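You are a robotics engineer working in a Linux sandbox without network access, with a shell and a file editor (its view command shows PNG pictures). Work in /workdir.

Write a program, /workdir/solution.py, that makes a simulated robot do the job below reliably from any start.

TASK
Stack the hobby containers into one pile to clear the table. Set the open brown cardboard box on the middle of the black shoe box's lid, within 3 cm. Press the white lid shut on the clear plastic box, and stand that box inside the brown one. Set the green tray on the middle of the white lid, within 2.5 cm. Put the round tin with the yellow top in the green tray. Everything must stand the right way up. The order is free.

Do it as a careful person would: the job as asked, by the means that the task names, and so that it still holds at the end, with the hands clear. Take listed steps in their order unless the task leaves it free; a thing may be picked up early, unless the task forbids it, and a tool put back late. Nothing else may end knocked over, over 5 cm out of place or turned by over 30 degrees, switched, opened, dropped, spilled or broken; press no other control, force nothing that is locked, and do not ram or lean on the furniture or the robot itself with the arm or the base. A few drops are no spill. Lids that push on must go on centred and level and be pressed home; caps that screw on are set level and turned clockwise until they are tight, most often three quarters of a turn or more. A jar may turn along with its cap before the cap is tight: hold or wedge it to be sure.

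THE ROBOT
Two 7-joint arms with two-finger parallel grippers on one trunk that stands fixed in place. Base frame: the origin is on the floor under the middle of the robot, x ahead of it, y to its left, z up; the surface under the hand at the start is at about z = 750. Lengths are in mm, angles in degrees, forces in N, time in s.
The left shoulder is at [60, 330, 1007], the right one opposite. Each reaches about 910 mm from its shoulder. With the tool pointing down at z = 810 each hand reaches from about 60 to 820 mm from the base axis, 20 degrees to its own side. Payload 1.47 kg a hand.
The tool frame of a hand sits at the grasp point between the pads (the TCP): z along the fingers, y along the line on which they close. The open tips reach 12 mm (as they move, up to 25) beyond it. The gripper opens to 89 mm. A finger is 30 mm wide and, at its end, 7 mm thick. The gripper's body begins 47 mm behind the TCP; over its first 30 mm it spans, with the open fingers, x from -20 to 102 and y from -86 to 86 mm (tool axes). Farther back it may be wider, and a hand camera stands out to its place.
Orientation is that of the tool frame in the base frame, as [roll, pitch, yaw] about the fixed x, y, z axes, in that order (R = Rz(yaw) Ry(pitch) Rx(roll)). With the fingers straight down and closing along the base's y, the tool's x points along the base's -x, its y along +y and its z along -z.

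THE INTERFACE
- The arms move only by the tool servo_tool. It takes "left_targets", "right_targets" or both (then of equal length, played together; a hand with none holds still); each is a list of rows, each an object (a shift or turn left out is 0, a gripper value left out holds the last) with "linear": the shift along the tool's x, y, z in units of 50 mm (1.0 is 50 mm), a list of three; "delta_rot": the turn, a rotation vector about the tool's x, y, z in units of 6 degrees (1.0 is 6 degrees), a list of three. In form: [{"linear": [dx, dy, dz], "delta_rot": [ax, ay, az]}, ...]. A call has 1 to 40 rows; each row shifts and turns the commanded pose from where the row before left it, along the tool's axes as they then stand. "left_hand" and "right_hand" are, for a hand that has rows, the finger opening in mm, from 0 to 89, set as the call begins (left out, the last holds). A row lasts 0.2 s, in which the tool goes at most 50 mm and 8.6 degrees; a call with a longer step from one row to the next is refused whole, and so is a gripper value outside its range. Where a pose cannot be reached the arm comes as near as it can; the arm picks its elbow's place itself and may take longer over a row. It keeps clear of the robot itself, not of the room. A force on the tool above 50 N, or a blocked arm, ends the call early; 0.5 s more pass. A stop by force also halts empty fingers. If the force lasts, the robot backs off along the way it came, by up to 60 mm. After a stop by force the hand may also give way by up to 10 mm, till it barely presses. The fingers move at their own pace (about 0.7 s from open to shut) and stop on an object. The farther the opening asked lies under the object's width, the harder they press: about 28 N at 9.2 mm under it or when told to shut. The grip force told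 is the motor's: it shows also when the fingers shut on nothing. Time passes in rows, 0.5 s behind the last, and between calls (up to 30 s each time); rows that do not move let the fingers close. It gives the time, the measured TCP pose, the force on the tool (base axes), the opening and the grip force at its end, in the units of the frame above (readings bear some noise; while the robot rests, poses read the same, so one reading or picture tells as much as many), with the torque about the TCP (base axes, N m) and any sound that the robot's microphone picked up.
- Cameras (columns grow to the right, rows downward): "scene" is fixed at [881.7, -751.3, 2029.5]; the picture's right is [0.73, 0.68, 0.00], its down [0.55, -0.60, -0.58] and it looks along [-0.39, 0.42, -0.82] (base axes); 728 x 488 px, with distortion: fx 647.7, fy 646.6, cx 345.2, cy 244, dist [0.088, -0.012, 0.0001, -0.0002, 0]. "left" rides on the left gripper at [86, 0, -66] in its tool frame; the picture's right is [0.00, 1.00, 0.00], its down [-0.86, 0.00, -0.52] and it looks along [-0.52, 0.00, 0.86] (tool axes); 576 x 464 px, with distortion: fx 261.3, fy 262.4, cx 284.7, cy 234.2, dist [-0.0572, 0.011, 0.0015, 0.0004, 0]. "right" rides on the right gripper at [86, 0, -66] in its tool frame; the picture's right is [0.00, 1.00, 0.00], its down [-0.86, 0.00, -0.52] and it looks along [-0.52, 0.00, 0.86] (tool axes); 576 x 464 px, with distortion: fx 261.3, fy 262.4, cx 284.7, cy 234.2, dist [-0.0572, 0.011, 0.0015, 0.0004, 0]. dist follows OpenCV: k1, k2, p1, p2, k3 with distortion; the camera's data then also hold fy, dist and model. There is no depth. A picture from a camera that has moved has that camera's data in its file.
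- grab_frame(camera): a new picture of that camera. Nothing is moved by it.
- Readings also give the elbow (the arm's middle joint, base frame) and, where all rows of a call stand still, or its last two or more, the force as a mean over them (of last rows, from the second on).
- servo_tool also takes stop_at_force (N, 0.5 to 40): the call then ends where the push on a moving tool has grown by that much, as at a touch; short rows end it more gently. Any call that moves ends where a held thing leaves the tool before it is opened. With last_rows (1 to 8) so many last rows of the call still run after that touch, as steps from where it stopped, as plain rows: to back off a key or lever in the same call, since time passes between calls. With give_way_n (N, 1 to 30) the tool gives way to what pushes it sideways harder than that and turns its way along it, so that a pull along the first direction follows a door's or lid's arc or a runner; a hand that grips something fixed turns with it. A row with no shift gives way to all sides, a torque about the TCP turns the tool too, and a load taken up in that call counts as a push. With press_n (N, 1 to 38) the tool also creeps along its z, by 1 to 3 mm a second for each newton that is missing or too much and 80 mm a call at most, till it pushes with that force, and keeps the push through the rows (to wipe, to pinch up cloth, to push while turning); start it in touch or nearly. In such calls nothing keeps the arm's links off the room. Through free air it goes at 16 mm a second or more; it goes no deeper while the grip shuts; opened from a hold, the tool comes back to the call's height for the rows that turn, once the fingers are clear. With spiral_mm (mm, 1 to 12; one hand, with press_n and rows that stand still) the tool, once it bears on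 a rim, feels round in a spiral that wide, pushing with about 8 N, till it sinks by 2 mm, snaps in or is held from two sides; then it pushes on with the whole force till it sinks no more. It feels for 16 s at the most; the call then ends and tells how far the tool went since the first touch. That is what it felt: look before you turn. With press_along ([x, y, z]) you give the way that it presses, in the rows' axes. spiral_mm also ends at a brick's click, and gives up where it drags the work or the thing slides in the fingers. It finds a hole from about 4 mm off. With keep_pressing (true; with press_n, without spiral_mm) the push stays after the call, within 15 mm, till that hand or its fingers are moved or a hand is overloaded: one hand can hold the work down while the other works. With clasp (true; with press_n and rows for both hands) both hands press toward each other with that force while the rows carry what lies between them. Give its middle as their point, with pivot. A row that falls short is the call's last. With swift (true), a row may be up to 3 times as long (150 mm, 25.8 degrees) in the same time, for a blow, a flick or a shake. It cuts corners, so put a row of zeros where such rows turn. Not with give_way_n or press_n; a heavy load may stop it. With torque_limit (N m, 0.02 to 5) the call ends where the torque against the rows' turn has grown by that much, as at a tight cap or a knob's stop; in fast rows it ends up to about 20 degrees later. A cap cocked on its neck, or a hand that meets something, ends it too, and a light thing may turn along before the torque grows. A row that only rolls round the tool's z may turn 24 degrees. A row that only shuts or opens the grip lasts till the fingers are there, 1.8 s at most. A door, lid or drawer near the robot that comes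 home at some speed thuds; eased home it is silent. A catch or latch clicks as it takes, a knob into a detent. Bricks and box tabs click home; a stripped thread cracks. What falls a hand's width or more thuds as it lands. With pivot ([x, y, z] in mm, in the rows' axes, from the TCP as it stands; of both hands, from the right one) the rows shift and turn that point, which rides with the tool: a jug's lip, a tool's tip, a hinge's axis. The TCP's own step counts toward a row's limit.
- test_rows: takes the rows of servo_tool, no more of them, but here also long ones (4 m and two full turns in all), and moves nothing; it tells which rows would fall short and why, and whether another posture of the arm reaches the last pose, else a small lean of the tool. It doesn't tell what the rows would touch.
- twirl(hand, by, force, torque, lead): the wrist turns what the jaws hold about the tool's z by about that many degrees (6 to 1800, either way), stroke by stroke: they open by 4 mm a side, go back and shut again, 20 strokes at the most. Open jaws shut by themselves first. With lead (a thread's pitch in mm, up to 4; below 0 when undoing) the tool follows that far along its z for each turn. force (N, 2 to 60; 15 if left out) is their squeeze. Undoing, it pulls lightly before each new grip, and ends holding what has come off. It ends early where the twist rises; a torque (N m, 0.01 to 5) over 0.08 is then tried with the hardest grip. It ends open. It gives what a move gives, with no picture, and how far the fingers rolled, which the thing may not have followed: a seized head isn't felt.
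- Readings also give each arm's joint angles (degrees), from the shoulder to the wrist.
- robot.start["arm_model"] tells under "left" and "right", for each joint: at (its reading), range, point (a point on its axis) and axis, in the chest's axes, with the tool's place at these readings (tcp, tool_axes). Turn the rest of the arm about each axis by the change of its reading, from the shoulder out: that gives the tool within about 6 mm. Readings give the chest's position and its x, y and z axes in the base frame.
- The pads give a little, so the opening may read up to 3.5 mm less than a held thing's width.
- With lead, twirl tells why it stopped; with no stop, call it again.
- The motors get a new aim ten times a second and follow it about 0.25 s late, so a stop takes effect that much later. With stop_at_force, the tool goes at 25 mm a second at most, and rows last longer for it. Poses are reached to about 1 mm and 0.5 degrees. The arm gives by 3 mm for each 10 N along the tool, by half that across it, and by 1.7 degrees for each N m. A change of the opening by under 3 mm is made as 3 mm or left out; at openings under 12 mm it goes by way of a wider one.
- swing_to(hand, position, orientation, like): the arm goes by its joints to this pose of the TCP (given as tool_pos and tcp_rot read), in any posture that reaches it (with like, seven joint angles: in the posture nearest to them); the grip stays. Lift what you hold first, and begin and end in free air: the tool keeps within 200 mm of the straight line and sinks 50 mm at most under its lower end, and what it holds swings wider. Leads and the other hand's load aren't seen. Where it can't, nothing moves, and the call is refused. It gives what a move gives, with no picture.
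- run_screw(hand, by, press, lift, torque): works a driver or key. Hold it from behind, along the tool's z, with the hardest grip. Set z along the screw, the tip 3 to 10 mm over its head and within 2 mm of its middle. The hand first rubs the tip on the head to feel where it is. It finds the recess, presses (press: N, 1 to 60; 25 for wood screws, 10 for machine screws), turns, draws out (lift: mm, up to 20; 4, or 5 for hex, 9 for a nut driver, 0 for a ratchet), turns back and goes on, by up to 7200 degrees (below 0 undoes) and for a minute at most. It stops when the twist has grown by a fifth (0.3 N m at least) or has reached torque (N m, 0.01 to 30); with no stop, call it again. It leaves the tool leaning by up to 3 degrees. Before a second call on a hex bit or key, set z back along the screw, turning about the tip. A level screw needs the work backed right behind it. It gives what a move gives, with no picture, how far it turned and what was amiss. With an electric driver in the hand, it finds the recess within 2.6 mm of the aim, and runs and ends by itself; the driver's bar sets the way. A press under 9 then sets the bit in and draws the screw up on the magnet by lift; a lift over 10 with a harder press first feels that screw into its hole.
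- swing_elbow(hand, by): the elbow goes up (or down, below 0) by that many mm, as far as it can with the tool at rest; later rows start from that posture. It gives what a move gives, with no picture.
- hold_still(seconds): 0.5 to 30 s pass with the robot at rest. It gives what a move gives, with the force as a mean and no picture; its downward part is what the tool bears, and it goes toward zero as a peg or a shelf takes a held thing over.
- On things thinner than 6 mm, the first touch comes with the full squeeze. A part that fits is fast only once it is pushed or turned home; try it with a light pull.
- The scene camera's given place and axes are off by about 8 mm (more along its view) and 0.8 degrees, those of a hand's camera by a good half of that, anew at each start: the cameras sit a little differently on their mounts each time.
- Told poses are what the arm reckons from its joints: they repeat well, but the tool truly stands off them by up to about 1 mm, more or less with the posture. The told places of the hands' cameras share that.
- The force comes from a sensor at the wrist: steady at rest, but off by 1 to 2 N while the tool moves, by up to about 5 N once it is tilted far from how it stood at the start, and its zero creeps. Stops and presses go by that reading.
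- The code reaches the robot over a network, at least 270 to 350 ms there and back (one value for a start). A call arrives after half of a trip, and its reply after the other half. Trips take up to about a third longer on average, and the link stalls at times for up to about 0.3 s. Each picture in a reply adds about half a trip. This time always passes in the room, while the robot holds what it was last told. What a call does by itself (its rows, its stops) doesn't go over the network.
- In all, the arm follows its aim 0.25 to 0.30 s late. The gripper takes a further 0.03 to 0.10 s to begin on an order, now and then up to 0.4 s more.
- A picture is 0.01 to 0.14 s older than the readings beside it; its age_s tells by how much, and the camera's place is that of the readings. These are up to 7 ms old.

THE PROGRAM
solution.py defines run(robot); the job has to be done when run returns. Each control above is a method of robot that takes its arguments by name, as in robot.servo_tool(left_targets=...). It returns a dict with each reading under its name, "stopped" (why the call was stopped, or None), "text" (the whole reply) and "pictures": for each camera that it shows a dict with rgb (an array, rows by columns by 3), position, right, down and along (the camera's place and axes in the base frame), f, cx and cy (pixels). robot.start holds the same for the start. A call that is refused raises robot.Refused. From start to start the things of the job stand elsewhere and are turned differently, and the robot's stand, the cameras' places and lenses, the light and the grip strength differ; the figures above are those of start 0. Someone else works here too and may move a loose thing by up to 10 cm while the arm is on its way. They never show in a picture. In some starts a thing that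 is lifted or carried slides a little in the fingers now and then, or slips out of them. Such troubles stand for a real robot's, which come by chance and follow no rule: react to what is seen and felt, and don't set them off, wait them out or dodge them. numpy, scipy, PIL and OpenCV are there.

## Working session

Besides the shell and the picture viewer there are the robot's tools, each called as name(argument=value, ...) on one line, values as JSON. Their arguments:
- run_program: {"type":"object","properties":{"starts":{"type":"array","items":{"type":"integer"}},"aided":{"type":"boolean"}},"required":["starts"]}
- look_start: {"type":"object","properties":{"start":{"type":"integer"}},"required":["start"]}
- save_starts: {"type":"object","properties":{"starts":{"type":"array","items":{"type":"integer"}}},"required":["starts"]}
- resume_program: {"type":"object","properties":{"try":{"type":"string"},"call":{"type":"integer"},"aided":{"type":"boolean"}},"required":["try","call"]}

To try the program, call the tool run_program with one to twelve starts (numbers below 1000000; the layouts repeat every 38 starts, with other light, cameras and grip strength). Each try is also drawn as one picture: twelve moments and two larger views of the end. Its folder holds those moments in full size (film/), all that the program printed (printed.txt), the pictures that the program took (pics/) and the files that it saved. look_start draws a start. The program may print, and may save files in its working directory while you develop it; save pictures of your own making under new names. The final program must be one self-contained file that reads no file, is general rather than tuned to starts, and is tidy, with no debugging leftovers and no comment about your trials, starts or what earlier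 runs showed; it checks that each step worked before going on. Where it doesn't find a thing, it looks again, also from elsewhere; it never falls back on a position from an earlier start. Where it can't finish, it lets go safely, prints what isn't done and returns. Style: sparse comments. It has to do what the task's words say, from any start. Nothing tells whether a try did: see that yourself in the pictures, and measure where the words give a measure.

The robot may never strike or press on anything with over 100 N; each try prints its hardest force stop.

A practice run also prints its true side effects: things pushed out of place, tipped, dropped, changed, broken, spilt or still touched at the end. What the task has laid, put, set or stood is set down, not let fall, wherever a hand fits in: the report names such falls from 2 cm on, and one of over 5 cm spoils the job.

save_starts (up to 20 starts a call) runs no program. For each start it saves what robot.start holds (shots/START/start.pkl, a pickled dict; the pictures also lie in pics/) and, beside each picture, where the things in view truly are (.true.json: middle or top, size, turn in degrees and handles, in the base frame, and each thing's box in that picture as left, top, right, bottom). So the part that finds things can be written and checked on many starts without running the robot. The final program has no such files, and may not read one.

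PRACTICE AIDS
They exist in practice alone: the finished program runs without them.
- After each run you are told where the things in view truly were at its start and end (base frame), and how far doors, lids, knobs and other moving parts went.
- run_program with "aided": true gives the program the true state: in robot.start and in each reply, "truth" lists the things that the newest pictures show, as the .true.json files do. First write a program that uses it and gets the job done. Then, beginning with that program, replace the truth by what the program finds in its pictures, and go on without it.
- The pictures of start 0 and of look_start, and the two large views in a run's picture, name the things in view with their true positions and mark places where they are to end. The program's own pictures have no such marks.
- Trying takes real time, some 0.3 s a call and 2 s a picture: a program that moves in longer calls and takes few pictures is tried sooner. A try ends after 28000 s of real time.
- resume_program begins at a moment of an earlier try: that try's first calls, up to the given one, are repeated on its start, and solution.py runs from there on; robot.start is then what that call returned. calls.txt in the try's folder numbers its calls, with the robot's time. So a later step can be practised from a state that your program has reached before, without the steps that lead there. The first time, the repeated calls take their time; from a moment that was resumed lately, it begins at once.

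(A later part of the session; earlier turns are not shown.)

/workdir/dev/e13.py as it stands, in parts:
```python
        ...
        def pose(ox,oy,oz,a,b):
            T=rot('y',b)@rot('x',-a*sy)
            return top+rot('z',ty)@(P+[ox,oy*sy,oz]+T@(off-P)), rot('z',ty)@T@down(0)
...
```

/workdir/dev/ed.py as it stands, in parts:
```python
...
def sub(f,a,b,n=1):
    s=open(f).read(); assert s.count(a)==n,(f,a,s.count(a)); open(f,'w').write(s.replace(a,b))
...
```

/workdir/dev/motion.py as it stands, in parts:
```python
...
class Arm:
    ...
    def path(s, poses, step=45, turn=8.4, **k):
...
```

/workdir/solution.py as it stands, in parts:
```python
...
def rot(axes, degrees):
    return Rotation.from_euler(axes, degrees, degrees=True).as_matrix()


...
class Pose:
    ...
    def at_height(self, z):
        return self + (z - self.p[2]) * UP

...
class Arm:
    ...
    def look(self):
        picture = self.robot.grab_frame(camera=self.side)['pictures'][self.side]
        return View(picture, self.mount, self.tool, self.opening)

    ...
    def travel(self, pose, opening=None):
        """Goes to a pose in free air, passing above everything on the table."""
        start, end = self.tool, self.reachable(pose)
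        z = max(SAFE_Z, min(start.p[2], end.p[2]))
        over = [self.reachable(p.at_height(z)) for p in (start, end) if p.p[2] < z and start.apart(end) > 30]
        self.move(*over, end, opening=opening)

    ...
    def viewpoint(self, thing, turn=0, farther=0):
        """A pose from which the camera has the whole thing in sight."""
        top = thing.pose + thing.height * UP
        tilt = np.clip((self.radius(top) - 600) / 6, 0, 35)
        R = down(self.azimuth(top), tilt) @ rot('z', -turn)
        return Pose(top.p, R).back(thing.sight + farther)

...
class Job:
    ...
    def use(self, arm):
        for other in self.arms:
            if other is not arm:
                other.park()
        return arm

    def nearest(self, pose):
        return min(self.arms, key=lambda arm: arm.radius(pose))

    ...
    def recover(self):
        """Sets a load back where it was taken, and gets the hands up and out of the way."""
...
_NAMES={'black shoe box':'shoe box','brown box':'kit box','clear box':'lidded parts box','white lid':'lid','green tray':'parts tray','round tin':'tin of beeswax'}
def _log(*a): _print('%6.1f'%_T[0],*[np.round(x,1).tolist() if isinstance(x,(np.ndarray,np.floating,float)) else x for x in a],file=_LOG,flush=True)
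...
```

```bash
cd /workdir && cat src/d_job.py; cat dev/wrap.py dev/build.sh dev/ed.py
```

```text
# ---------------------------------------------------------------- the job

class Job:
    TRIES = 6

    def __init__(self, robot):
        self.left, self.right = self.arms = Arm(robot, 'left'), Arm(robot, 'right')
        self.things = self.shoe, self.box, self.tub, self.lid, self.tray, self.tin = make_things()
        self.pile = []
        self.album = []
        self.origin = None
        self.shut = False

    def steps(self):
        return (('get both hands and cameras ready', self.prepare),
                ('set the brown box on the shoe box', lambda: self.stack(self.box, 15, (0, 90, 180, 270))),
                ('stand the clear box in the brown one', lambda: self.stack(self.tub, 25, (0, 180))),
                ('press the white lid shut', self.close_tub),
                ('set the green tray on the lid', lambda: self.stack(self.tray, 12, (0, 180))),
                ('put the tin in the tray', lambda: self.stack(self.tin, 28, (90, 270))))

    def retry(self, action):
        for _ in range(self.TRIES):
            try:
                return action()
            except Setback as setback:
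                print(f'Trying again: {setback}.')
                reason, self.album = setback, []
                self.recover()
        raise Unfinished(reason)

    def use(self, arm):
        for other in self.arms:
            if other is not arm:
                other.park()
        return arm

    def nearest(self, pose):
        return min(self.arms, key=lambda arm: arm.radius(pose))

    # Finding things

    def areas(self):
        """Where a thing can lie: on the table, on the shoe box or in the brown one, and on top of the pile."""
        areas = [((600, 0, TABLE), (500, 800))]
        for base in dict.fromkeys(self.pile[1:2] + self.pile[-1:]):
            areas.append((base.pose.p + base.floor * UP, (280, 240)))
        return areas

    def spot(self, view, thing, guess=None, least=0.55):
        pose = follow(view, thing) if thing in self.pile else locate(view, thing, self.areas(), guess, least)
        if pose:
            thing.renew(pose, view)
        return pose is not None

    def spot_base(self, view, thing):
        """Renews the pose of the pile's top from what shows of it beside the thing."""
        view.hide(thing.pose @ np.vstack([thing.hull, thing.hull * [1, 1, 0]]), 5)
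        return self.spot(view, self.pile[-1])

    def inspect(self, arm, thing):
        """Looks at a thing from close by and renews its pose; false if it isn't there."""
        for _ in range(3):
            expected = thing.pose
            self.use(arm).travel(arm.viewpoint(thing))
            if not self.spot(arm.look(), thing, expected):
                return False
            if np.linalg.norm(thing.pose.p - expected.p) < 45:
                break
        return True

    def overviews(self, first):
        """Pictures of the table: those at hand, then new ones from either side, then all with less demand."""
        yield from ((arm, view, 0.8) for arm, view in reversed(self.album) if arm is first)
        fresh = []
        for arm in sorted(self.arms, key=lambda arm: arm is not first):
            for pose in arm.lookouts():
                self.use(arm).travel(pose)
                fresh.append((arm, arm.look()))
                self.album = self.album[-5:] + fresh[-1:]
                yield *fresh[-1], 0.8
        yield from ((arm, view, 0.55) for arm, view in fresh)

    def find(self, thing):
        """Looks where the thing was last, then all over the table."""
        arm = self.left if thing in (self.shoe, self.box, self.tin) else self.right
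        if thing.pose and self.inspect(arm if thing.pose.p[1] * arm.sign > -150 else self.nearest(thing.pose), thing):
            return
        for arm, view, least in self.overviews(arm):
            if self.spot(view, thing, least=least) and self.inspect(arm, thing):
                return
        raise Unfinished(f'the {thing.name} is not to be seen standing upright')

    def calibrate(self, arm, thing):
        """Finds how the camera sits on the hand, from pictures of one thing taken with the hand turned about."""
        self.find(thing)
        views = []
        for turn, farther in ((0, 0), (-110, 0), (0, 170), (110, 0)):
            self.use(arm).travel(arm.viewpoint(thing, turn, farther))
            view = arm.look()
            if self.spot(view, thing, thing.pose):
                views.append((view, thing.pose))
        if len(views) >= 3:
            middle = Pose(np.mean([pose.p for _, pose in views], 0), views[0][1].R).level(TABLE)
            views = [view for view, _ in views]
            for start in (middle, middle.turned(90)):
                pose, arm.mount[:] = fit(thing, start, views, FLAT, calibrate=True)
                if min(view.match(thing, pose) for view in views) > 0.55:
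                    thing.pose = pose
                    return
        arm.mount[:] = 0
        raise Setback(f'the {arm.side} camera\'s pictures of the {thing.name} do not agree')

    def prepare(self):
        waiting = [self.right, self.left]
        for _ in range(3):
            waiting = [arm for arm in waiting if not arm.unfold()]
        self.retry(lambda: self.calibrate(self.right, self.tub))
        self.retry(lambda: self.calibrate(self.left, self.box))
        self.retry(lambda: self.find(self.shoe))
        self.pile.append(self.shoe)

    # Picking up and setting down

    def crowding(self, thing, tool):
        """A cost for a hand that comes near other things, or a finger that comes down on something."""
        span = 45 + thing.opening / 2
        body = tool @ list(product((-42, 0, 50, 105), (-span, 0, span), (-47, -100)))
        cost = 0.0
        for other in self.things:
            if other.pose and other is not thing:
                local = other.pose.inverse() @ body
                gap = np.max(np.c_[abs(local[:, :2]) - other.half, local[:, 2] - other.height], 1).min()
                cost += 20 * max(0, 25 - gap)
        lanes = product((-15, 0, 15), (1, -1), (6, 12, 18))
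        feet = tool @ [(x, side * (thing.opening / 2 + y), fingertip(thing.opening)) for x, side, y in lanes]
        outside = (abs(thing.pose.inverse() @ feet)[:, :2] > thing.half + 3).any(1)
        if outside.any() and thing.pose.p[2] < TABLE + 50:
            cost += 8 * (~bare_table(thing.view.colours(feet[outside] * [1, 1, 0] + TABLE * UP))).sum()
        return cost

    def plan(self, thing, turns):
        """The easiest arm and grasp, and the turn about the vertical that the thing gets on the pile."""
        base = self.pile[-1]
        lengthwise = (self.shoe if base is self.box else base).pose.yaw
        options = []
        for grasp, cost in thing.grasps:
            tool = thing.pose @ grasp
            cost += self.crowding(thing, tool)
            for arm, turn in product(self.arms, turns):
                yaw = lengthwise + turn - heading(grasp.R)
                there = Pose(base.pose.p + base.floor * UP, rot('z', yaw)) @ grasp
                options.append((cost + arm.effort(tool) + arm.effort(there), arm, grasp, yaw - base.pose.yaw))
        return min(options, key=lambda option: option[0])[1:]

    def confirm(self, arm, thing, within):
        """Looks again on the way in and follows small changes."""
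        before = thing.pose
        if not self.spot(arm.look(), thing, before):
            raise Setback(f'the {thing.name} is no longer where it was seen')
        if thing.pose.apart(before) > within or abs(wrap(thing.pose.yaw - before.yaw)) > 8:
            raise Setback(f'the {thing.name} has been moved')

    def pick(self, arm, thing, grasp):
        """Takes hold of the thing."""
        self.use(arm).travel((thing.pose @ grasp).back(thing.sight), thing.opening)
        self.confirm(arm, thing, 20)
        tips = (grasp @ [0, 0, fingertip(thing.opening)])[2]
        arm.move((thing.pose @ grasp).back((thing.height + 16 - tips) / -grasp.R[2, 2]), step=30)
        self.confirm(arm, thing, 10)
        tool = thing.pose @ grasp
        if thing is self.lid:
            # Its rim stands only 3 mm above its middle, so the inner finger has to bear on that.
            arm.move(tool.back(9), step=10)
            if not arm.feel(tool.back(-7), 2):
                raise Setback('the lid was not felt under the finger')
            arm.servo(STILL * 4, 0, press_n=3)
        else:
            arm.move(Pose(tool.back((tool.p - arm.tool.p) @ tool.R[:, 2]).p, tool.R), step=10)
            if arm.feel(tool, 3, step=4) and np.linalg.norm(arm.tool.p - tool.p) > 4:
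                raise Setback(f'a finger met something beside the {thing.name}')
            arm.grip(thing.squeeze)
        held = track(arm.look(), thing, thing.pose, arm.tool, GRASPED)
        if not thing.gauge[0] <= arm.opening <= thing.gauge[1] or not held:
            raise Setback(f'the {thing.name} is not held as it should be')
        arm.load, arm.held, self.origin, thing.pose = thing, arm.tool.inverse() @ held, arm.tool, held

    def carry(self, arm, end):
        lifted = arm.reachable(arm.tool.at_height(max(end.p[2], arm.tool.p[2] + 55)))
        arm.move(arm.tool + 12 * UP, step=4)
        arm.move(lifted, step=25)
        arm.move(end, step=30)

    def put(self, arm, thing, turn, shift):
        """Carries the thing over the pile, corrects for how it lies in the hand by then, and sets it down."""
        base, held = self.pile[-1], arm.held

        def goal():
            seat = base.pose.level(base.pose.p[2] + base.floor).turned(turn)
            return Pose(seat @ shift, seat.R)

        hover = goal() @ held.inverse() + (base.height - base.floor + 45) * UP
        if thing is self.lid:
            # Held off to the side, the lid leaves the clear box in sight.
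            hover = hover + hover.R[:, 1] * np.sign(held.p[1]) * 85 + 10 * UP
        self.carry(arm, arm.reachable(hover))
        view = arm.look()
        thing.pose = track(view, thing, arm.tool @ held, arm.tool, SLID) or arm.tool @ held
        self.spot_base(view, thing)
        tool = goal() @ thing.pose.inverse() @ arm.tool
        wall = base.height - base.floor
        arm.move(tool.at_height(arm.tool.p[2]), tool + (wall + 24) * UP, step=12)
        touched = arm.feel(tool + -12 * UP, 1 if thing is self.lid else 2)
        if touched and arm.tool.p[2] > tool.p[2] + 5:
            touched = arm.feel(tool + -12 * UP, 2)
        if not touched or 5 < wall < arm.tool.p[2] - tool.p[2] + 4:
            raise Setback(f'the {thing.name} did not come to rest on the {base.name}')
        thing.pose = goal()
        self.let_go(arm)

    def let_go(self, arm):
        thing, arm.load = arm.load, None
        arm.grip(thing.release)
        arm.move(arm.tool.back(thing.height + 20), step=15)

    def recover(self):
        """Sets a load back where it was taken, and gets the hands up and out of the way."""
        for arm in self.arms:
            try:
                if arm.load:
                    self.carry(arm, arm.reachable(self.origin.at_height(max(arm.tool.p[2] + 55, self.origin.p[2]))))
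                    arm.move(self.origin + 25 * UP, step=25)
                    arm.feel(self.origin + -10 * UP, 2)
                    self.let_go(arm)
            except Setback:
                if arm.load:
                    arm.feel(arm.tool.at_height(TABLE), 2, step=4)
                    arm.load = None
            self.withdraw(arm)

    def withdraw(self, arm):
        try:
            if arm.tool.p[2] < SAFE_Z:
                arm.grip(min(89, arm.opening + (14 if arm.opening > 60 else 0 if arm.opening > 19 else 20)))
                arm.move(arm.reachable(arm.tool.back(70)), step=15)
        except Setback:
            pass

    def place(self, thing, tolerance, turns, tilt=3):
        """Moves the thing until it is seen to sit on top of the pile."""
        base = self.pile[-1]
        self.find(thing)
        if self.sits(thing, tolerance, tilt):
            return
        if thing is self.lid and thing.pose.R[2, 0] > 0:
            thing.pose = thing.pose.turned(180)
        arm, grasp, turn = self.plan(thing, turns)
        # The lid fits too closely to be aimed home. It is laid on overhanging the near side and the end
        # with the long tab (on which it stood raised), and is then nudged in.
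        shift = [-3.5, 4 * np.sign(grasp.p[1]), 0] if thing is self.lid else [0, 0, 0]
        self.pick(arm, thing, grasp)
        self.put(arm, thing, turn, shift)
        self.find(thing)
        if thing is not self.lid:
            self.spot_base(thing.view, thing)
        if not self.sits(thing, tolerance, tilt):
            raise Setback(f'the {thing.name} does not sit right on the {base.name}')

    def sits(self, thing, tolerance, tilt):
        base = self.pile[-1]
        return (thing.pose.apart(base.pose) < tolerance and thing.pose.tilt < tilt
                and abs(thing.pose.p[2] - base.pose.p[2] - base.floor) < 3 + tilt)

    def stack(self, thing, tolerance, turns):
        self.retry(lambda: self.place(thing, tolerance, turns, 6))
        self.pile.append(thing)

    # The lid

    def easiest(self, point, ways):
        arm, pose = min(((arm, Pose(point, down(way))) for arm, way in product(self.arms, ways)),
                        key=lambda option: option[0].effort(option[1]) + 80 * option[0].parked)
        return self.use(arm), pose

    def nudge(self, axis, side, rim):
        """Pushes one side of the loose lid inward with the back of a finger, till its skirt drops over the rim."""
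        lid = self.lid.pose
        outward = side * unit(lid.yaw + 90 * axis)
        edge = lid.at_height(rim + fingertip(0) - 5).p + outward * self.lid.half[axis]
        arm, pose = self.easiest(edge, (bearing(outward) + 90, bearing(outward) - 90))
        start = pose + 24 * outward
        arm.travel(start + 40 * UP, 0)
        if arm.feel(start, 3, step=5):
            raise Setback('a finger met something beside the lid')
        arm.feel(pose + 1 * outward, 8)
        arm.move(start, start + 40 * UP, step=15)

    def lid_level(self, arm, pose):
        """Height of the lid's middle, by touch."""
        if not arm.feel(pose + -10 * UP, 2):
            raise Setback('the lid was not felt under the fingers')
        return arm.tool.p[2] - fingertip(0)

    def press(self, rim):
        """Presses the lid home, if it is felt to lie down on the rim; false if it still rides on its skirt."""
        arm, pose = self.easiest(self.lid.pose.at_height(rim + 4.5 + fingertip(0)).p,
                                 self.lid.pose.yaw + np.arange(0, 360, 90))
        arm.travel(pose + 35 * UP, 0)
        arm.move(pose + 14 * UP, step=12)
        loose = self.lid_level(arm, pose)
        if loose > rim + 7:
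            arm.move(pose + 35 * UP, step=15)
            return False
        self.shut = any(arm.press(force) for force in (20, 30, 38))
        arm.ease_off()
        arm.move(pose + 12 * UP, step=6)
        self.shut |= self.lid_level(arm, pose) < min(loose - 1.2, rim + 3.6)
        arm.move(pose + 35 * UP, step=15)
        return self.shut

    def seat_lid(self):
        if self.shut:
            return
        rim = self.tub.pose.p[2] + self.tub.height
        self.place(self.lid, 30, (0, 180), 16)
        pushed = []
        for _ in range(8):
            lid = self.lid.pose
            rise = 2 * self.lid.half * lid.R[2, :2]
            if abs(rise).max() < 6 and self.press(rim):
                return
            sides = sorted(product((0, 1), (1, -1)), key=lambda s: s[1] * rise[s[0]] + 5 * pushed.count(s))
            pushed.append(sides[0])
            self.nudge(*sides[0], rim)
            self.find(self.lid)
            self.tub.pose = Pose(self.lid.pose.level(self.tub.pose.p[2]).p, self.tub.pose.R)
        raise Setback('the lid has not gone down on the rim')

    def close_tub(self):
        self.retry(self.seat_lid)
        z = self.tub.pose.p[2] + self.tub.height - 10.5
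        self.retry(lambda: self.find(self.lid))
        self.lid.pose = fit(self.lid, self.lid.pose.level(z), [self.lid.view], FLAT)
        self.tub.pose = self.lid.pose.at_height(self.tub.pose.p[2])
        self.pile.append(self.lid)

    def clear_hands(self):
        self.recover()
        for arm in self.arms:
            try:
                arm.park()
            except Setback:
                arm.unfold()


def run(robot):
    job = Job(robot)
    todo = list(job.steps())
    try:
        while todo:
            todo[0][1]()
            todo.pop(0)
        print('The pile is complete.')
    except (Unfinished, robot.Refused) as reason:
        print(f'Stopped: {reason}. Not done: ' + '; '.join(name for name, _ in todo) + '.')
    job.clear_hands()


# ======== dev wrapper
import pickle as _pk, sys as _sys, traceback as _tb
_LOG=open('log.txt','w'); _TR={}; _N=[0]; _T=[0]
_NAMES={'black shoe box':'shoe box','brown box':'kit box','clear box':'lidded parts box','white lid':'lid','green tray':'parts tray','round tin':'tin of beeswax'}
def _log(*a): _print('%6.1f'%_T[0],*[np.round(x,1).tolist() if isinstance(x,(np.ndarray,np.floating,float)) else x for x in a],file=_LOG,flush=True)
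_print=print
def _say(*a): _log('SAY',*a); _print(*a)
def _err(thing,pose):
    if pose is None: return 'NONE'
    s='%s y%.1f t%.1f'%(pose.p.round(1).tolist(),pose.yaw,pose.tilt); t=_TR.get(_NAMES[thing.name])
    if t:
        c=np.array(t['centre']); d=(pose@[0,0,t['size'][2]/2]-c)@rot('z',t['yaw'])
        s+=' ERR %s %.1f (true t%d)'%(d.round(1).tolist(),0 if thing.round else wrap(pose.yaw-t['yaw'],180),t['tilt'])
    return s
class _Robot:
    def __init__(s,r): s.r=r; s.start=r.start; s.Refused=r.Refused
    def __getattr__(s,n):
        def call(**k):
            r=getattr(s.r,n)(**k); _T[0]=r.get('time_s',_T[0])
            for t in r.get('truth',[]):
                if 'centre' in t: _TR[t['name']]=t
            if n=='servo_tool':
                a='left' if 'left_targets' in k else 'right'
                snd=[l for l in r['text'].split('\n') if l.startswith('heard')]
                _log('   ',a[0],len(k[a+'_targets']),{q:v for q,v in k.items() if 'targets' not in q} or '',r[a+'_tool_pos'],r[a+'_tcp_rot'],'F',r.get(a+'_mean force',r[a+'_wrist_force']),'w',r[a+'_gripper_width'],(r['stopped'] or '')[11:75],snd or '')
            return r
        return call
def _hook(cls,name,f):
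    old=getattr(cls,name)
    def new(*a,**k):
        r=old(*a,**k); f(r,*a,**k); return r
    setattr(cls,name,new)
def _looked(v,arm):
    v.n=_N[0]; _N[0]+=1; v.why=_sys._getframe(2).f_code.co_name
    _pk.dump(dict(pictures={arm.side:v.picture},p=arm.tool.p,R=arm.tool.R,w=arm.opening,mount=arm.mount.copy(),truth=list(_TR.values())),open('s%03d_%s.pkl'%(v.n,v.why),'wb'))
_hook(Arm,'look',_looked)
_hook(Job,'plan',lambda r,j,t,*a:_log('PLAN',t.name,r[0].side,r[1].p,'head',heading((t.pose@r[1]).R),'tilt',180-r[1].tilt))
_hook(Job,'calibrate',lambda r,j,arm,t:_log('CAL',arm.side,np.round(arm.mount,2).tolist(),_err(t,t.pose)))
_hook(Job,'lid_level',lambda r,j,*a:_log('LEVEL',r-j.tub.pose.p[2]-61))
_hook(Job,'nudge',lambda r,j,*a:_log('NUDGE',a[:2]))
_hook(Job,'let_go',lambda r,j,*a:_log('LETGO'))
_locate,_track,_run,_follow=locate,track,run,follow
def follow(v,t,*a,**k):
    p=_follow(v,t,*a,**k); _log('FOLLOW',v.n,v.why,t.name,'%.2f'%(v.match(t,p) if p else 0),_err(t,p)); return p
def locate(v,t,*a,**k):
    p=_locate(v,t,*a,**k); _log('SEE',v.n,v.why,t.name,'%.2f'%(v.match(t,p) if p else 0),_err(t,p)); return p
def track(v,t,*a,**k):
    p=_track(v,t,*a,**k); _log('TRACK',v.n,v.why,t.name,'%.2f'%(v.match(t,p) if p else 0),_err(t,p)); return p
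def run(robot):
    import builtins
    globals()['print']=lambda *a,**k:_print(*a,**k) if k else _say(*a)
    try: _run(_Robot(robot))
    except Exception: _log('CRASH',_tb.format_exc()); raise
#!/bin/bash
cd /workdir; cat src/a_base.py src/b_vision.py src/c_arm.py src/d_job.py > dev/final.py
if [ "$1" = final ]; then cp dev/final.py solution.py; else cat dev/final.py dev/wrap.py > solution.py; fi
python -m pyflakes dev/final.py 2>/dev/null; python -c "import ast;ast.parse(open('solution.py').read())"; wc -l dev/final.py
A,B,C,D=('/workdir/src/%s.py'%n for n in ('a_base','b_vision','c_arm','d_job'))
W='/workdir/dev/wrap.py'
def sub(f,a,b,n=1):
    s=open(f).read(); assert s.count(a)==n,(f,a,s.count(a)); open(f,'w').write(s.replace(a,b))
def between(f,a,b,new):
    s=open(f).read(); i=s.index(a); j=s.index(b,i) if b else len(s); open(f,'w').write(s[:i]+new+s[j:])
```

```bash
cd /workdir && ls; ls dev tries 2>/dev/null | head -150; cat dev/sum.py dev/lg.sh dev/ov.py dev/call.sh dev/e20.py
```

```text
dev
pics
runs
shots
solution.py
src
start0
dev:
base.py
build.sh
call.sh
e1.py
e10.py
e11.py
e12.py
e13.py
e14.py
e2.py
e20.py
e3.py
e4.py
e5.py
e6.py
e7.py
e8.py
e9.py
ed.py
evs.py
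final.py
geo.py
lg.sh
m.png
m1.png
m2.png
m3.png
mont.py
motion.py
mp.py
ov.py
p1.py
pk.py
sum.py
sum.sh
t1.out
t1.py
t2.py
t3.py
t4.py
tab.py
tab2.py
util.py
v0.py
v1.py
wrap.py
import sys,glob,re,pickle,numpy as np
for d in sorted(glob.glob(f'/workdir/runs/{sys.argv[1]}_*'),key=lambda s:int(s.split('start')[-1])):
    L=open(d+'/log.txt').read().split('\n'); out=[]; slip=None
    for i,l in enumerate(L):
        t=l[:6].strip()
        if 'left the tool' in l:
            m=re.search(r'\[([-\d., ]+)\]',l); out.append('z%.0f'%eval(m.group(1))[2])
        if ' SAY ' in l:
            s=l.split('SAY ')[1].replace('Trying again: ','').replace('the ','')[:60]; out.append(t+' '+s); slip='slipped' in l
        elif 'CRASH' in l or 'Error' in l: out.append(l[:100])
        elif 'NUDGE' in l: out.append('N')
        elif 'LEVEL' in l: out.append('L'+l.split()[-1])
        elif slip and 'true t' in l: out.append('->'+l.split('true ')[1][:-1]); slip=False
    print(d.split('start')[-1]+':',' '.join(out))
#!/bin/bash
# dev/lg.sh run_start t0 t1 [s]   (s: hide servo lines)
awk -v a=$2 -v b=$3 '$1+0>=a && $1+0<=b' /workdir/runs/$1/log.txt | { if [ -n "$4" ]; then grep -vE "^ *[0-9.]+     [lr] "; else cat; fi; } | sed -E "s/\(.*hand\): the force on the tool changed.*/TOUCH/; s/'(left|right)_hand'/h/; s/stop_at_force/saf/" | tr -s ' ' | cut -c1-170
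"""overlay: python dev/ov.py out.png pkl name [truth|fit]"""
import sys,pickle
sys.path.insert(0,'/workdir/dev')
import numpy as np,cv2
import final as F
NAMES={'black shoe box':'shoe box','brown box':'kit box','clear box':'lidded parts box','white lid':'lid','green tray':'parts tray','round tin':'tin of beeswax'}
TH=dict(zip(('shoe','box','tub','lid','tray','tin'),F.make_things()))
def load(f):
    d=pickle.load(open(f,'rb')); pic=list(d['pictures'].values())[0]
    return F.View(pic,d['mount'],F.Pose(d['p'],d['R']),d['w']),{t['name']:t for t in d['truth']}
def truepose(th,tr):
    t=tr[NAMES[th.name]]; c=np.array(t['centre'],float); c[2]-=t['size'][2]/2
    if th.name=='black shoe box': c[2]=750
    return F.Pose(c,F.rot('z',t['yaw']))
def draw(v,th,pose,S=2,im=None):
    if im is None:
        im=cv2.resize(v.picture['rgb'][...,::-1],None,fx=S,fy=S,interpolation=cv2.INTER_CUBIC).copy()
        m=cv2.resize(v.free,None,fx=S,fy=S,interpolation=cv2.INTER_NEAREST)==0
        im[m]=(im[m]*0.6).astype(np.uint8)
    e=v.edges(th,pose,4); mis=v.misfit(pose,e); uv=v.project(pose@e[0])
    for p,q,d,m in zip(uv,e[1],e[3],mis):
        cv2.circle(im,tuple(((p+.5)*S).astype(int).tolist()),1,(0,255,0) if d and abs(m)<1.5 else (0,0,255),-1)
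        if d and abs(m)>=1.5: cv2.circle(im,tuple(((q+.5)*S).astype(int).tolist()),1,(0,255,255),-1)
    return im
if __name__=='__main__':
    ims=[]
    for a in sys.argv[2:]:
        f,n=a.split(':')[:2]; v,tr=load(f); th=TH[n]; p=truepose(th,tr)
        sl=getattr(F,a.split(':')[2]) if a.count(':')>1 else None
        if sl: p=F.fit(th,p,[v],sl)
        print(f,n,p.p.round(1),round(p.yaw,1),round(p.tilt,1),round(v.match(th,p),2))
        ims.append(draw(v,th,p,1.5 if len(sys.argv)>3 else 2))
    while len(ims)>1 and len(ims)%2: ims.append(ims[0]*0)
    cv2.imwrite(sys.argv[1],ims[0] if len(ims)==1 else np.vstack([np.hstack(ims[i:i+2]) for i in range(0,len(ims),2)]))
#!/bin/bash
# first call at or after time t
grep -E "[0-9]" /workdir/runs/$1/calls.txt | awk -v t=$2 '{ for(i=1;i<=NF;i++) if ($i ~ /^[0-9]+\.[0-9]+$/) { if ($i+0>=t) {print; exit}; break } }'

def _job(robot):
    job=Job(robot); job.prepare()
    def truth(t):
        robot.grab_frame(camera='scene'); return _TR[_NAMES[t.name]]
    dead=set()
    for k in range(6):
        for t in (job.tray,job.lid,job.tin,job.tub):
            if t in dead: continue
            try:
                job.find(t); arm,grasp,_=job.plan(t,(0,180)); job.pick(arm,t,grasp)
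            except (Setback,Unfinished) as e:
                _log('EXP skip',t.name,str(e)); job.recover()
                if isinstance(e,Unfinished): dead.add(t)
                continue
            c0=np.array(truth(t)['centre']); z0=arm.tool.p[2]; o=arm.tool
            try:
                end=arm.reachable(o+[0,arm.sign*90,{job.tub:195}.get(t,225)])
                job.carry(arm,end); arm.look(); c=np.array(_TR[_NAMES[t.name]]['centre'])
                _log('EXP carried',t.name,'slide',(c-c0-(arm.tool.p-o.p)),_TR[_NAMES[t.name]]['tilt'])
                arm.move(arm.reachable(o.at_height(end.p[2])),o+25*UP,step=25); arm.feel(o+-10*UP,2); job.let_go(arm)
            except Setback as e:
                at=arm.tool.p-o.p; job.recover(); arm.park(); tr=truth(t)
                _log('EXP',str(e),'at',at,'moved',np.array(tr['centre'])-c0,'tilt',tr['tilt'])
                if tr['tilt']>25: dead.add(t)
                job.album=[]
    job.clear_hands()
_run=_job
```

```bash
cd /workdir && ls runs | tail -20; grep -h -E "CAL|EXP" runs/024_start2/log.txt runs/024_start22/log.txt runs/024_start3/log.txt | cut -c1-190; ls runs/024_start2 | head -8; ls runs/024_start2/pics | tail -5; sed -n 255,262p runs/024_start2/calls.txt
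```

```text
022_start9
023_start12
023_start13
023_start14
023_start15
023_start16
023_start17
023_start18
023_start19
023_start20
023_start21
023_start22
023_start23
024_start0
024_start10
024_start11
024_start17
024_start2
024_start22
024_start3
  29.9 CAL right [2.94, -2.75, 2.95, -0.21, 0.4, 0.18] [475.3, -410.5, 750.0] y120.6 t0.0 ERR [0.3, -0.5, 0.5] 0.6 (true t0)
  56.2 CAL left [-5.05, -1.23, -3.81, 0.05, 0.18, 0.19] [411.0, 461.8, 750.0] y170.8 t0.0 ERR [1.0, -0.0, -0.0] -0.2 (true t0)
 121.7 EXP carried green tray slide [0.0, -0.1, -0.3] 0
 162.1 EXP carried white lid slide [0.0, 0.0, -0.7] 4
 197.7 EXP carried round tin slide [0.5, -0.3, -0.3] 0
 208.9 EXP the round tin slipped out at [0.9, -0.8, 25.6] moved [0.0, 0.0, 0.0] tilt 0
 233.3 EXP carried clear box slide [-1.0, 0.9, 2.1] 1
 275.4 EXP the green tray slipped out at [-38.6, -7.1, 218.9] moved [-32.0, -8.0, 0.0] tilt 0
 310.7 EXP the white lid slipped out at [-14.1, 13.8, 135.1] moved [-28.0, 12.0, -1.0] tilt 3
 335.6 EXP carried round tin slide [0.7, -0.3, 0.0] 0
 374.6 EXP carried clear box slide [-0.5, 1.1, 0.0] 0
 417.2 EXP the green tray slipped out at [-12.4, -4.1, 102.3] moved [-3.0, 11.0, 0.0] tilt 0
 448.2 EXP carried white lid slide [0.9, -0.5, 0.6] 4
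 488.0 EXP the round tin slipped out at [-0.3, 0.1, 223.9] moved [38.0, -44.0, 0.0] tilt 180
 512.7 EXP carried clear box slide [-0.3, 0.7, 0.0] 1
 556.7 EXP the green tray slipped out at [-9.0, -1.3, 225.7] moved [-8.0, 2.0, 0.0] tilt 0
 591.2 EXP the white lid slipped out at [-1.4, 1.6, 105.0] moved [19.0, 13.0, -1.0] tilt 3
 620.0 EXP the clear box slipped out at [-0.5, -0.3, 133.1] moved [5.0, -7.0, 0.0] tilt 0
 649.7 EXP the green tray slipped out at [-0.1, 0.2, 12.1] moved [0.0, -1.0, 0.0] tilt 0
 687.0 EXP the white lid slipped out at [-3.8, 2.6, 135.6] moved [108.0, 7.0, 4.0] tilt 170
 713.8 EXP carried clear box slide [-0.3, 0.1, -0.5] 0
 724.5 EXP the clear box slipped out at [0.0, 0.3, 55.1] moved [12.0, -54.0, -1.0] tilt 0
 746.0 EXP skip green tray the green tray has been moved
 779.6 EXP carried clear box slide [-0.1, 0.0, 0.1] 0
  29.8 CAL right [2.51, 0.51, 11.66, 0.26, 0.67, 0.37] [428.2, -557.3, 750.0] y110.8 t0.0 ERR [-0.4, -0.1, 0.5] -0.2 (true t0)
  56.1 CAL left [-3.62, 2.09, -2.43, -0.09, 0.47, 0.36] [416.8, 432.0, 750.0] y107.2 t0.0 ERR [-0.1, -0.2, -0.0] 0.2 (true t0)
  90.3 EXP carried green tray slide [-0.1, 0.8, 0.2] 0
 127.9 EXP carried white lid slide [0.0, -0.2, -2.6] 4
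 173.3 EXP the round tin slipped out at [0.2, 90.3, 225.7] moved [-33.0, 142.0, 25.0] tilt 90
 197.8 EXP carried clear box slide [0.2, 0.7, -0.1] 0
 240.2 EXP the green tray slipped out at [-23.8, -3.0, 225.8] moved [-22.0, -2.0, 0.0] tilt 0
 265.3 EXP carried white lid slide [0.0, 0.3, 0.0] 4
 275.9 EXP the white lid slipped out at [0.6, -0.3, 148.6] moved [1.0, 1.0, -1.0] tilt 3
 300.6 EXP carried clear box slide [0.0, 0.2, 0.3] 0
 338.8 EXP carried green tray slide [0.0, -0.6, -0.4] 0
 377.9 EXP carried white lid slide [0.3, 0.3, -0.4] 4
 421.3 EXP the clear box slipped out at [0.0, 0.4, 138.3] moved [-9.0, -2.0, -1.0] tilt 0
 445.9 EXP carried green tray slide [-0.1, -0.2, 0.2] 0
 482.7 EXP carried white lid slide [1.2, -0.9, -0.8] 3
 528.5 EXP the clear box slipped out at [-0.4, 0.9, 104.2] moved [-5.0, -1.0, -1.0] tilt 0
 557.2 EXP the green tray slipped out at [-2.2, -0.8, 131.2] moved [0.0, -22.0, 0.0] tilt 0
 582.2 EXP carried white lid slide [0.0, 0.2, -0.2] 4
 622.9 EXP carried clear box slide [0.4, 0.3, 0.6] 0
 662.1 EXP carried green tray slide [0.2, 0.3, -0.4] 0
 698.6 EXP carried white lid slide [-0.3, -0.2, -0.2] 3
 737.4 EXP carried clear box slide [-0.2, 0.0, -2.7] 1
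  29.2 CAL right [3.57, -3.6, 1.53, 0.01, 0.01, -0.06] [424.0, -514.8, 750.0] y136.3 t0.0 ERR [-0.9, 0.9, 0.5] 0.3 (true t0)
  55.8 CAL left [1.81, -3.26, -6.9, -0.35, -0.14, -0.08] [331.8, 477.1, 750.0] y73.3 t0.0 ERR [-1.0, -0.1, -0.0] 0.3 (true t0)
  99.8 EXP carried green tray slide [0.8, -0.4, -0.1] 0
 136.2 EXP carried white lid slide [0.8, -0.2, 0.4] 4
 174.9 EXP carried round tin slide [-0.1, -0.9, -12.2] 0
 215.7 EXP the clear box slipped out at [0.0, -0.2, 144.1] moved [-47.0, -47.0, 10.0] tilt 81
 239.0 EXP carried green tray slide [-0.1, 0.3, -0.5] 0
 274.9 EXP carried white lid slide [0.2, 0.2, -0.2] 4
 286.8 EXP the white lid slipped out at [0.0, 1.6, 25.0] moved [-6.0, 1.0, -1.0] tilt 3
 310.4 EXP carried round tin slide [-0.8, -0.2, 0.3] 0
 348.4 EXP carried green tray slide [-0.9, 0.1, -0.4] 0
 392.1 EXP the white lid slipped out at [0.2, 0.1, 224.9] moved [-112.0, -18.0, -6.0] tilt 180
 416.5 EXP carried round tin slide [-0.4, -0.3, 0.1] 0
 454.9 EXP carried green tray slide [-0.1, 1.3, -0.9] 1
 493.3 EXP carried round tin slide [0.1, 0.5, -0.4] 0
 531.2 EXP carried green tray slide [-0.5, 0.3, -0.7] 0
 569.5 EXP carried round tin slide [0.4, 0.0, 0.0] 0
 607.8 EXP carried green tray slide [0.8, 1.0, 0.2] 0
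 646.3 EXP carried round tin slide [1.0, -0.7, -4.4] 0
calls.txt
film
film.png
log.txt
pics
printed.txt
s000_overviews.pkl
s001_inspect.pkl
453_right.png
454_scene.json
454_scene.png
458_right.json
458_right.png
255 481.9 s servo_tool
256 483.3 s servo_tool
257 485.4 s servo_tool
258 488.0 s servo_tool
259 488.4 s grab_frame
260 490.8 s servo_tool
261 491.2 s grab_frame
262 494.7 s servo_tool
```

```bash
cd /workdir && cat > dev/rs.py <<'EOF'

# ======== resume helpers
def _resume(robot, mounts, pile=()):
    st=robot.start
    if 'arm_model' not in st:
        st['arm_model']={s:{'point':[[60,g*330,0]]} for s,g in (('left',1),('right',-1))}; _log('no arm model')
    job=Job(robot); job.right.mount[:],job.left.mount[:]=mounts
    robot.grab_frame(camera='scene')
    for t in job.things:
        tr=_TR.get(_NAMES[t.name])
        if tr:
            c=np.array(tr['centre'],float); c[2]-=tr['size'][2]/2
            if t is job.shoe: c[2]=750
            t.pose=Pose(c,rot('z',tr['yaw']))
    job.pile=[job.shoe]+[getattr(job,n) for n in pile]
    return job
_M={2:([2.94,-2.75,2.95,-0.21,0.4,0.18],[-5.05,-1.23,-3.81,0.05,0.18,0.19]),
    22:([2.51,0.51,11.66,0.26,0.67,0.37],[-3.62,2.09,-2.43,-0.09,0.47,0.36]),
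    3:([3.57,-3.6,1.53,0.01,0.01,-0.06],[1.81,-3.26,-6.9,-0.35,-0.14,-0.08])}
def _which(robot):
    robot.grab_frame(camera='scene'); c=_TR['kit box']['centre']
    return min(((2,(411,461.8)),(22,(416.8,432)),(3,(331.8,477.1))),key=lambda s:np.hypot(c[0]-s[1][0],c[1]-s[1][1]))[0]
EOF
cat > dev/e21.py <<'EOF'
def _job(robot):
    job=_resume(robot,_M[_which(robot)])
    _log(list(robot.start)); _log(_TR)
    job.recover()
    for t in job.things:
        tr=_TR[_NAMES[t.name]]
        if tr['tilt']>25:
            arm=job.nearest(t.pose); job.use(arm)
            t.pose=t.pose.at_height(750)
            for turn,far in ((0,20),(-110,20),(110,20),(0,170)):
                arm.travel(arm.viewpoint(t,turn,far),89); v=arm.look(); _log('VIEW',v.n,t.name)
_run=_job
EOF
dev/build.sh; cat dev/rs.py dev/e21.py >> solution.py; dev/call.sh 024_start2 692; dev/call.sh 024_start3 395; dev/call.sh 024_start22 176
```

```text
941 dev/final.py
373 692.1 s servo_tool
212 395.7 s servo_tool
88 176.2 s servo_tool
```

resume_program(try="024_start2", call=373, aided=true)

```text
start 2: the program crashed; ended at 697 s after 4 calls; force stops 0; side effects: wax tin tipped; picture: runs/025_start2/film.png
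truly, at the start (base frame, mm): kit box middle [410.0, 462.0, 768.0], turned -9.0 degrees; box lid middle [440.0, 100.0, 852.0], turned 0.0 degrees; lidded parts box middle [475.0, -411.0, 780.0], turned 120.0 degrees; kit box top [410.0, 462.0, 751.0], turned -9.0 degrees; parts tray middle [744.0, -150.0, 758.0], turned 0.0 degrees; lid middle [510.0, -130.0, 763.0], turned -90.0 degrees; tin of beeswax middle [588.0, 288.0, 762.0], turned -167.0 degrees; parts tray top [744.0, -150.0, 751.0], turned 0.0 degrees; shoe box middle [440.0, 100.0, 808.0], turned 0.0 degrees; front bumper middle [643.0, 77.0, 751.0], turned -12.0 degrees; rear bumper middle [667.0, 110.0, 751.0], turned -49.0 degrees; side panel middle [735.0, 190.0, 807.0], turned 18.0 degrees; hub disc middle [686.0, 133.0, 751.0], turned -25.0 degrees; axle bar middle [683.0, 30.0, 751.0], turned -80.0 degrees; hub disc middle [694.0, 72.0, 751.0], turned -132.0 degrees; dashboard middle [716.0, 141.0, 751.0], turned -109.0 degrees
truly, at the end (base frame, mm): kit box middle [410.0, 462.0, 768.0], turned -9.0 degrees; box lid middle [440.0, 100.0, 852.0], turned 0.0 degrees; lidded parts box middle [485.0, -416.0, 780.0], turned 109.0 degrees; kit box top [410.0, 462.0, 751.0], turned -9.0 degrees; parts tray middle [699.0, -145.0, 758.0], turned 3.0 degrees; lid middle [605.0, -101.0, 768.0], turned -94.0 degrees; tin of beeswax middle [625.0, 245.0, 762.0], turned -119.0 degrees; parts tray top [699.0, -145.0, 751.0], turned 3.0 degrees; display base middle [655.0, -505.0, 756.0], turned -90.0 degrees; plywood sheet middle [725.0, -285.0, 751.0], turned -8.0 degrees; hub disc middle [766.0, -255.0, 751.0], turned -8.0 degrees; sanding block middle [790.0, -575.0, 765.0], turned -10.0 degrees
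Traceback (most recent call last):
  File "solution.py", line 995, in run
    try: _run(_Robot(robot))
         ~~~~^^^^^^^^^^^^^^^
  File "solution.py", line 1024, in _job
    tr=_TR[_NAMES[t.name]]
       ~~~^^^^^^^^^^^^^^^^
KeyError: 'shoe box'
```

resume_program(try="024_start3", call=212, aided=true)

```text
start 3: the program ran to its end; ended at 441 s after 21 calls; force stops 0; side effects: food box tipped; picture: runs/026_start3/film.png
truly, at the start (base frame, mm): kit box middle [332.0, 478.0, 768.0], turned 73.0 degrees; box lid middle [390.0, 50.0, 852.0], turned 0.0 degrees; lidded parts box middle [424.0, -516.0, 780.0], turned -44.0 degrees; kit box top [332.0, 478.0, 751.0], turned 73.0 degrees; parts tray middle [654.0, -208.0, 758.0], turned 0.0 degrees; lid middle [460.0, -180.0, 763.0], turned -90.0 degrees; tin of beeswax middle [499.0, 236.0, 762.0], turned 71.0 degrees; parts tray top [654.0, -208.0, 751.0], turned 0.0 degrees; shoe box middle [390.0, 50.0, 808.0], turned 0.0 degrees; front bumper middle [593.0, 27.0, 751.0], turned -12.0 degrees; rear bumper middle [617.0, 60.0, 751.0], turned -49.0 degrees; side panel middle [685.0, 140.0, 807.0], turned 18.0 degrees; hub disc middle [636.0, 83.0, 751.0], turned -25.0 degrees; plywood sheet middle [675.0, -335.0, 751.0], turned -8.0 degrees; hub disc middle [644.0, 22.0, 751.0], turned -132.0 degrees; windscreen frame middle [685.0, 168.0, 789.0], turned 108.0 degrees
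truly, at the end (base frame, mm): kit box middle [332.0, 478.0, 768.0], turned 73.0 degrees; box lid middle [390.0, 50.0, 852.0], turned 0.0 degrees; lidded parts box middle [377.0, -563.0, 791.0], turned -56.0 degrees; kit box top [332.0, 478.0, 751.0], turned 73.0 degrees; parts tray middle [655.0, -206.0, 758.0], turned 0.0 degrees; lid middle [344.0, -198.0, 758.0], turned -81.0 degrees; tin of beeswax middle [501.0, 234.0, 762.0], turned 67.0 degrees; parts tray top [655.0, -206.0, 751.0], turned 0.0 degrees; shoe box middle [390.0, 50.0, 808.0], turned 0.0 degrees
```

resume_program(try="024_start22", call=88, aided=true)

```text
start 22: the program crashed; ended at 181 s after 4 calls; force stops 0; side effects: wax tin tipped; wax tin was dropped, not set down; picture: runs/027_start22/film.png
truly, at the start (base frame, mm): kit box middle [417.0, 432.0, 768.0], turned -73.0 degrees; box lid middle [440.0, 0.0, 852.0], turned 0.0 degrees; lidded parts box middle [428.0, -557.0, 780.0], turned 111.0 degrees; kit box top [417.0, 432.0, 751.0], turned -73.0 degrees; parts tray middle [738.0, -208.0, 758.0], turned 0.0 degrees; lid middle [510.0, -230.0, 763.0], turned -90.0 degrees; tin of beeswax middle [610.0, 200.0, 762.0], turned -90.0 degrees; parts tray top [738.0, -208.0, 751.0], turned 0.0 degrees; shoe box middle [440.0, 0.0, 808.0], turned 0.0 degrees; side panel middle [735.0, 90.0, 807.0], turned 18.0 degrees; front bumper middle [643.0, -23.0, 751.0], turned -12.0 degrees; rear bumper middle [667.0, 10.0, 751.0], turned -49.0 degrees; hub disc middle [686.0, 33.0, 751.0], turned -25.0 degrees; windscreen frame middle [735.0, 118.0, 789.0], turned 108.0 degrees; steering wheel middle [738.0, 104.0, 771.0], turned 108.0 degrees; side panel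 middle [730.0, 106.0, 757.0], turned 18.0 degrees
truly, at the end (base frame, mm): kit box middle [416.0, 432.0, 768.0], turned -73.0 degrees; box lid middle [440.0, 0.0, 852.0], turned 0.0 degrees; lidded parts box middle [428.0, -557.0, 780.0], turned 111.0 degrees; kit box top [416.0, 432.0, 751.0], turned -73.0 degrees; parts tray middle [738.0, -207.0, 758.0], turned 0.0 degrees; lid middle [512.0, -230.0, 763.0], turned -90.0 degrees; tin of beeswax middle [577.0, 342.0, 787.0], turned 148.0 degrees; parts tray top [738.0, -207.0, 751.0], turned 0.0 degrees; display base middle [655.0, -605.0, 756.0], turned -90.0 degrees; plywood sheet middle [725.0, -385.0, 751.0], turned -8.0 degrees
Traceback (most recent call last):
  File "solution.py", line 995, in run
    try: _run(_Robot(robot))
         ~~~~^^^^^^^^^^^^^^^
  File "solution.py", line 1024, in _job
    tr=_TR[_NAMES[t.name]]
       ~~~^^^^^^^^^^^^^^^^
KeyError: 'shoe box'
```

```bash
cd /workdir && sed -n 1,6p runs/026_start3/log.txt | cut -c1-1500; python - <<'EOF'
import sys; sys.path.insert(0,'dev')
from ed import *
sub('dev/rs.py',"    for t in job.things:\n","    if 'shoe box' not in _TR and 'box lid' in _TR: _TR['shoe box']=dict(_TR['box lid'],size=[317,199,0])\n    for t in job.things:\n")
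sub('dev/e21.py',"        tr=_TR[_NAMES[t.name]]\n        if tr['tilt']>25:","        tr=_TR.get(_NAMES[t.name])\n        if tr and tr['tilt']>25:")
EOF
dev/build.sh; cat dev/rs.py dev/e21.py >> solution.py; grep VIEW runs/026_start3/log.txt; ls runs/026_start3
```

```text
   0.0 ['stopped', 'text', 'time_s', 'left_tool_pos', 'left_tcp_rot', 'left_wrist_force', 'left_moment', 'left_gripper_width', 'left_grip_force', 'left_joint angles', 'left_elbow', 'right_tool_pos', 'right_tcp_rot', 'right_wrist_force', 'right_moment', 'right_gripper_width', 'right_grip_force', 'right_joint angles', 'right_elbow', "left joints allow a turn about the tool's z of", 'chest position', 'chest axes', 'truth', 'pictures', 'arm_model']
   0.0 {'kit box': {'name': 'kit box', 'centre': [332.0, 478.0, 768.0], 'size': [200.0, 215.0, 36.0], 'yaw': 73.0, 'tilt': 0, 'foot_top_z': [750.0, 786.0]}, 'box lid': {'name': 'box lid', 'centre': [390.0, 50.0, 852.0], 'size': [319.0, 199.0, 36.0], 'yaw': 0.0, 'tilt': 0, 'foot_top_z': [834.0, 870.0]}, 'lidded parts box': {'name': 'lidded parts box', 'centre': [377.0, -563.0, 791.0], 'size': [162.0, 90.0, 61.0], 'yaw': -56.0, 'tilt': 81, 'foot_top_z': [741.0, 840.0]}, 'parts tray': {'name': 'parts tray', 'centre': [655.0, -206.0, 758.0], 'size': [130.0, 90.0, 16.0], 'yaw': 0.0, 'tilt': 0, 'foot_top_z': [750.0, 766.0]}, 'lid': {'name': 'lid', 'centre': [344.0, -198.0, 758.0], 'size': [170.0, 98.0, 17.0], 'yaw': -81.0, 'tilt': 180, 'foot_top_z': [750.0, 767.0]}, 'tin of beeswax': {'name': 'tin of beeswax', 'centre': [501.0, 234.0, 762.0], 'size': [75.0, 75.0, 24.0], 'yaw': 67.0, 'tilt': 0, 'foot_top_z': [750.0, 774.0]}, 'side panel': {'name': 'side panel', 'centre': [680.0, 156.0, 757.0], 'size': [155.0, 37.0, 3.0], 'yaw': 18.0, 'tilt': 19, 'foot_top_z': [750.0,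 765.0]}, 'wing mirror': {'name': 'wing mirror', 'centre': [666.0, 239.0, 751.0], 'size': [15.0, 13.0, 3.0], 'yaw': 40.0, 'tilt': 0, 'foot_top_z': [750.0, 753.0]}, 'windscreen frame': {'name': 'windscreen frame', 'centre': [685.0, 168.0, 789.0], 'size': [72.0, 39.0, 3.0], 'yaw': 108.0, 'tilt': 77, 'foot_top_z': [750.0, 828.0]}, 'shoe box': {'name': 'shoe box', 'centre': [390.0, 50.0, 808.0], 'size': [311.0, 191.0, 116.0]
 398.3     l 3 {'left_hand': 89.0} [499.8, 233.3, 932.8] [-179.9, -0.1, -12.3] F [0.0, -0.19, 0.03] w 86.3  
 400.4     l 6  [499.8, 232.9, 1003.2] [-179.9, -0.1, -12.3] F [0.1, -0.4, 0.0] w 86.3  
 403.1     l 9  [339.9, 451.0, 1099.6] [-179.9, 0.1, 0.0] F [0.4, -0.3, 0.1] w 88.9  
 405.3     r 7 {'right_hand': 89.0} [376.8, -563.4, 990.9] [-179.9, 0.1, -36.4] F [0.0, -0.3, 0.3] w 88.9  
941 dev/final.py
 405.3 VIEW 0 clear box
 409.8 VIEW 1 clear box
 416.7 VIEW 2 clear box
 421.1 VIEW 3 clear box
 424.9 VIEW 4 white lid
 429.3 VIEW 5 white lid
 436.3 VIEW 6 white lid
 440.7 VIEW 7 white lid
calls.txt
film
film.png
log.txt
pics
printed.txt
s000__job.pkl
s001__job.pkl
s002__job.pkl
s003__job.pkl
s004__job.pkl
s005__job.pkl
s006__job.pkl
s007__job.pkl
solution.py
```

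resume_program(try="024_start2", call=373, aided=true)

```text
start 2: the program ran to its end; ended at 740 s after 21 calls; force stops 0; side effects: wax tin tipped; picture: runs/028_start2/film.png
truly, at the start (base frame, mm): kit box middle [410.0, 462.0, 768.0], turned -9.0 degrees; box lid middle [440.0, 100.0, 852.0], turned 0.0 degrees; lidded parts box middle [475.0, -411.0, 780.0], turned 120.0 degrees; kit box top [410.0, 462.0, 751.0], turned -9.0 degrees; parts tray middle [744.0, -150.0, 758.0], turned 0.0 degrees; lid middle [510.0, -130.0, 763.0], turned -90.0 degrees; tin of beeswax middle [588.0, 288.0, 762.0], turned -167.0 degrees; parts tray top [744.0, -150.0, 751.0], turned 0.0 degrees; shoe box middle [440.0, 100.0, 808.0], turned 0.0 degrees; front bumper middle [643.0, 77.0, 751.0], turned -12.0 degrees; rear bumper middle [667.0, 110.0, 751.0], turned -49.0 degrees; side panel middle [735.0, 190.0, 807.0], turned 18.0 degrees; hub disc middle [686.0, 133.0, 751.0], turned -25.0 degrees; axle bar middle [683.0, 30.0, 751.0], turned -80.0 degrees; hub disc middle [694.0, 72.0, 751.0], turned -132.0 degrees; dashboard middle [716.0, 141.0, 751.0], turned -109.0 degrees
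truly, at the end (base frame, mm): kit box middle [410.0, 462.0, 768.0], turned -9.0 degrees; box lid middle [440.0, 100.0, 852.0], turned 0.0 degrees; lidded parts box middle [485.0, -416.0, 780.0], turned 109.0 degrees; kit box top [410.0, 462.0, 751.0], turned -9.0 degrees; parts tray middle [699.0, -145.0, 758.0], turned 3.0 degrees; lid middle [605.0, -101.0, 768.0], turned -94.0 degrees; tin of beeswax middle [625.0, 245.0, 762.0], turned -119.0 degrees; parts tray top [699.0, -145.0, 751.0], turned 3.0 degrees; side panel middle [735.0, 190.0, 807.0], turned 18.0 degrees; windscreen frame middle [735.0, 218.0, 789.0], turned 108.0 degrees; bulkhead middle [758.0, 198.0, 780.0], turned 108.0 degrees; side panel middle [730.0, 206.0, 757.0], turned 18.0 degrees; wing mirror middle [716.0, 289.0, 751.0], turned 40.0 degrees; hub disc middle [686.0, 133.0, 751.0], turned -25.0 degrees; bonnet middle [778.0, 268.0, 760.0], turned -89.0 degrees; dashboard middle [716.0, 141.0, 751.0], turned -109.0 degrees
```

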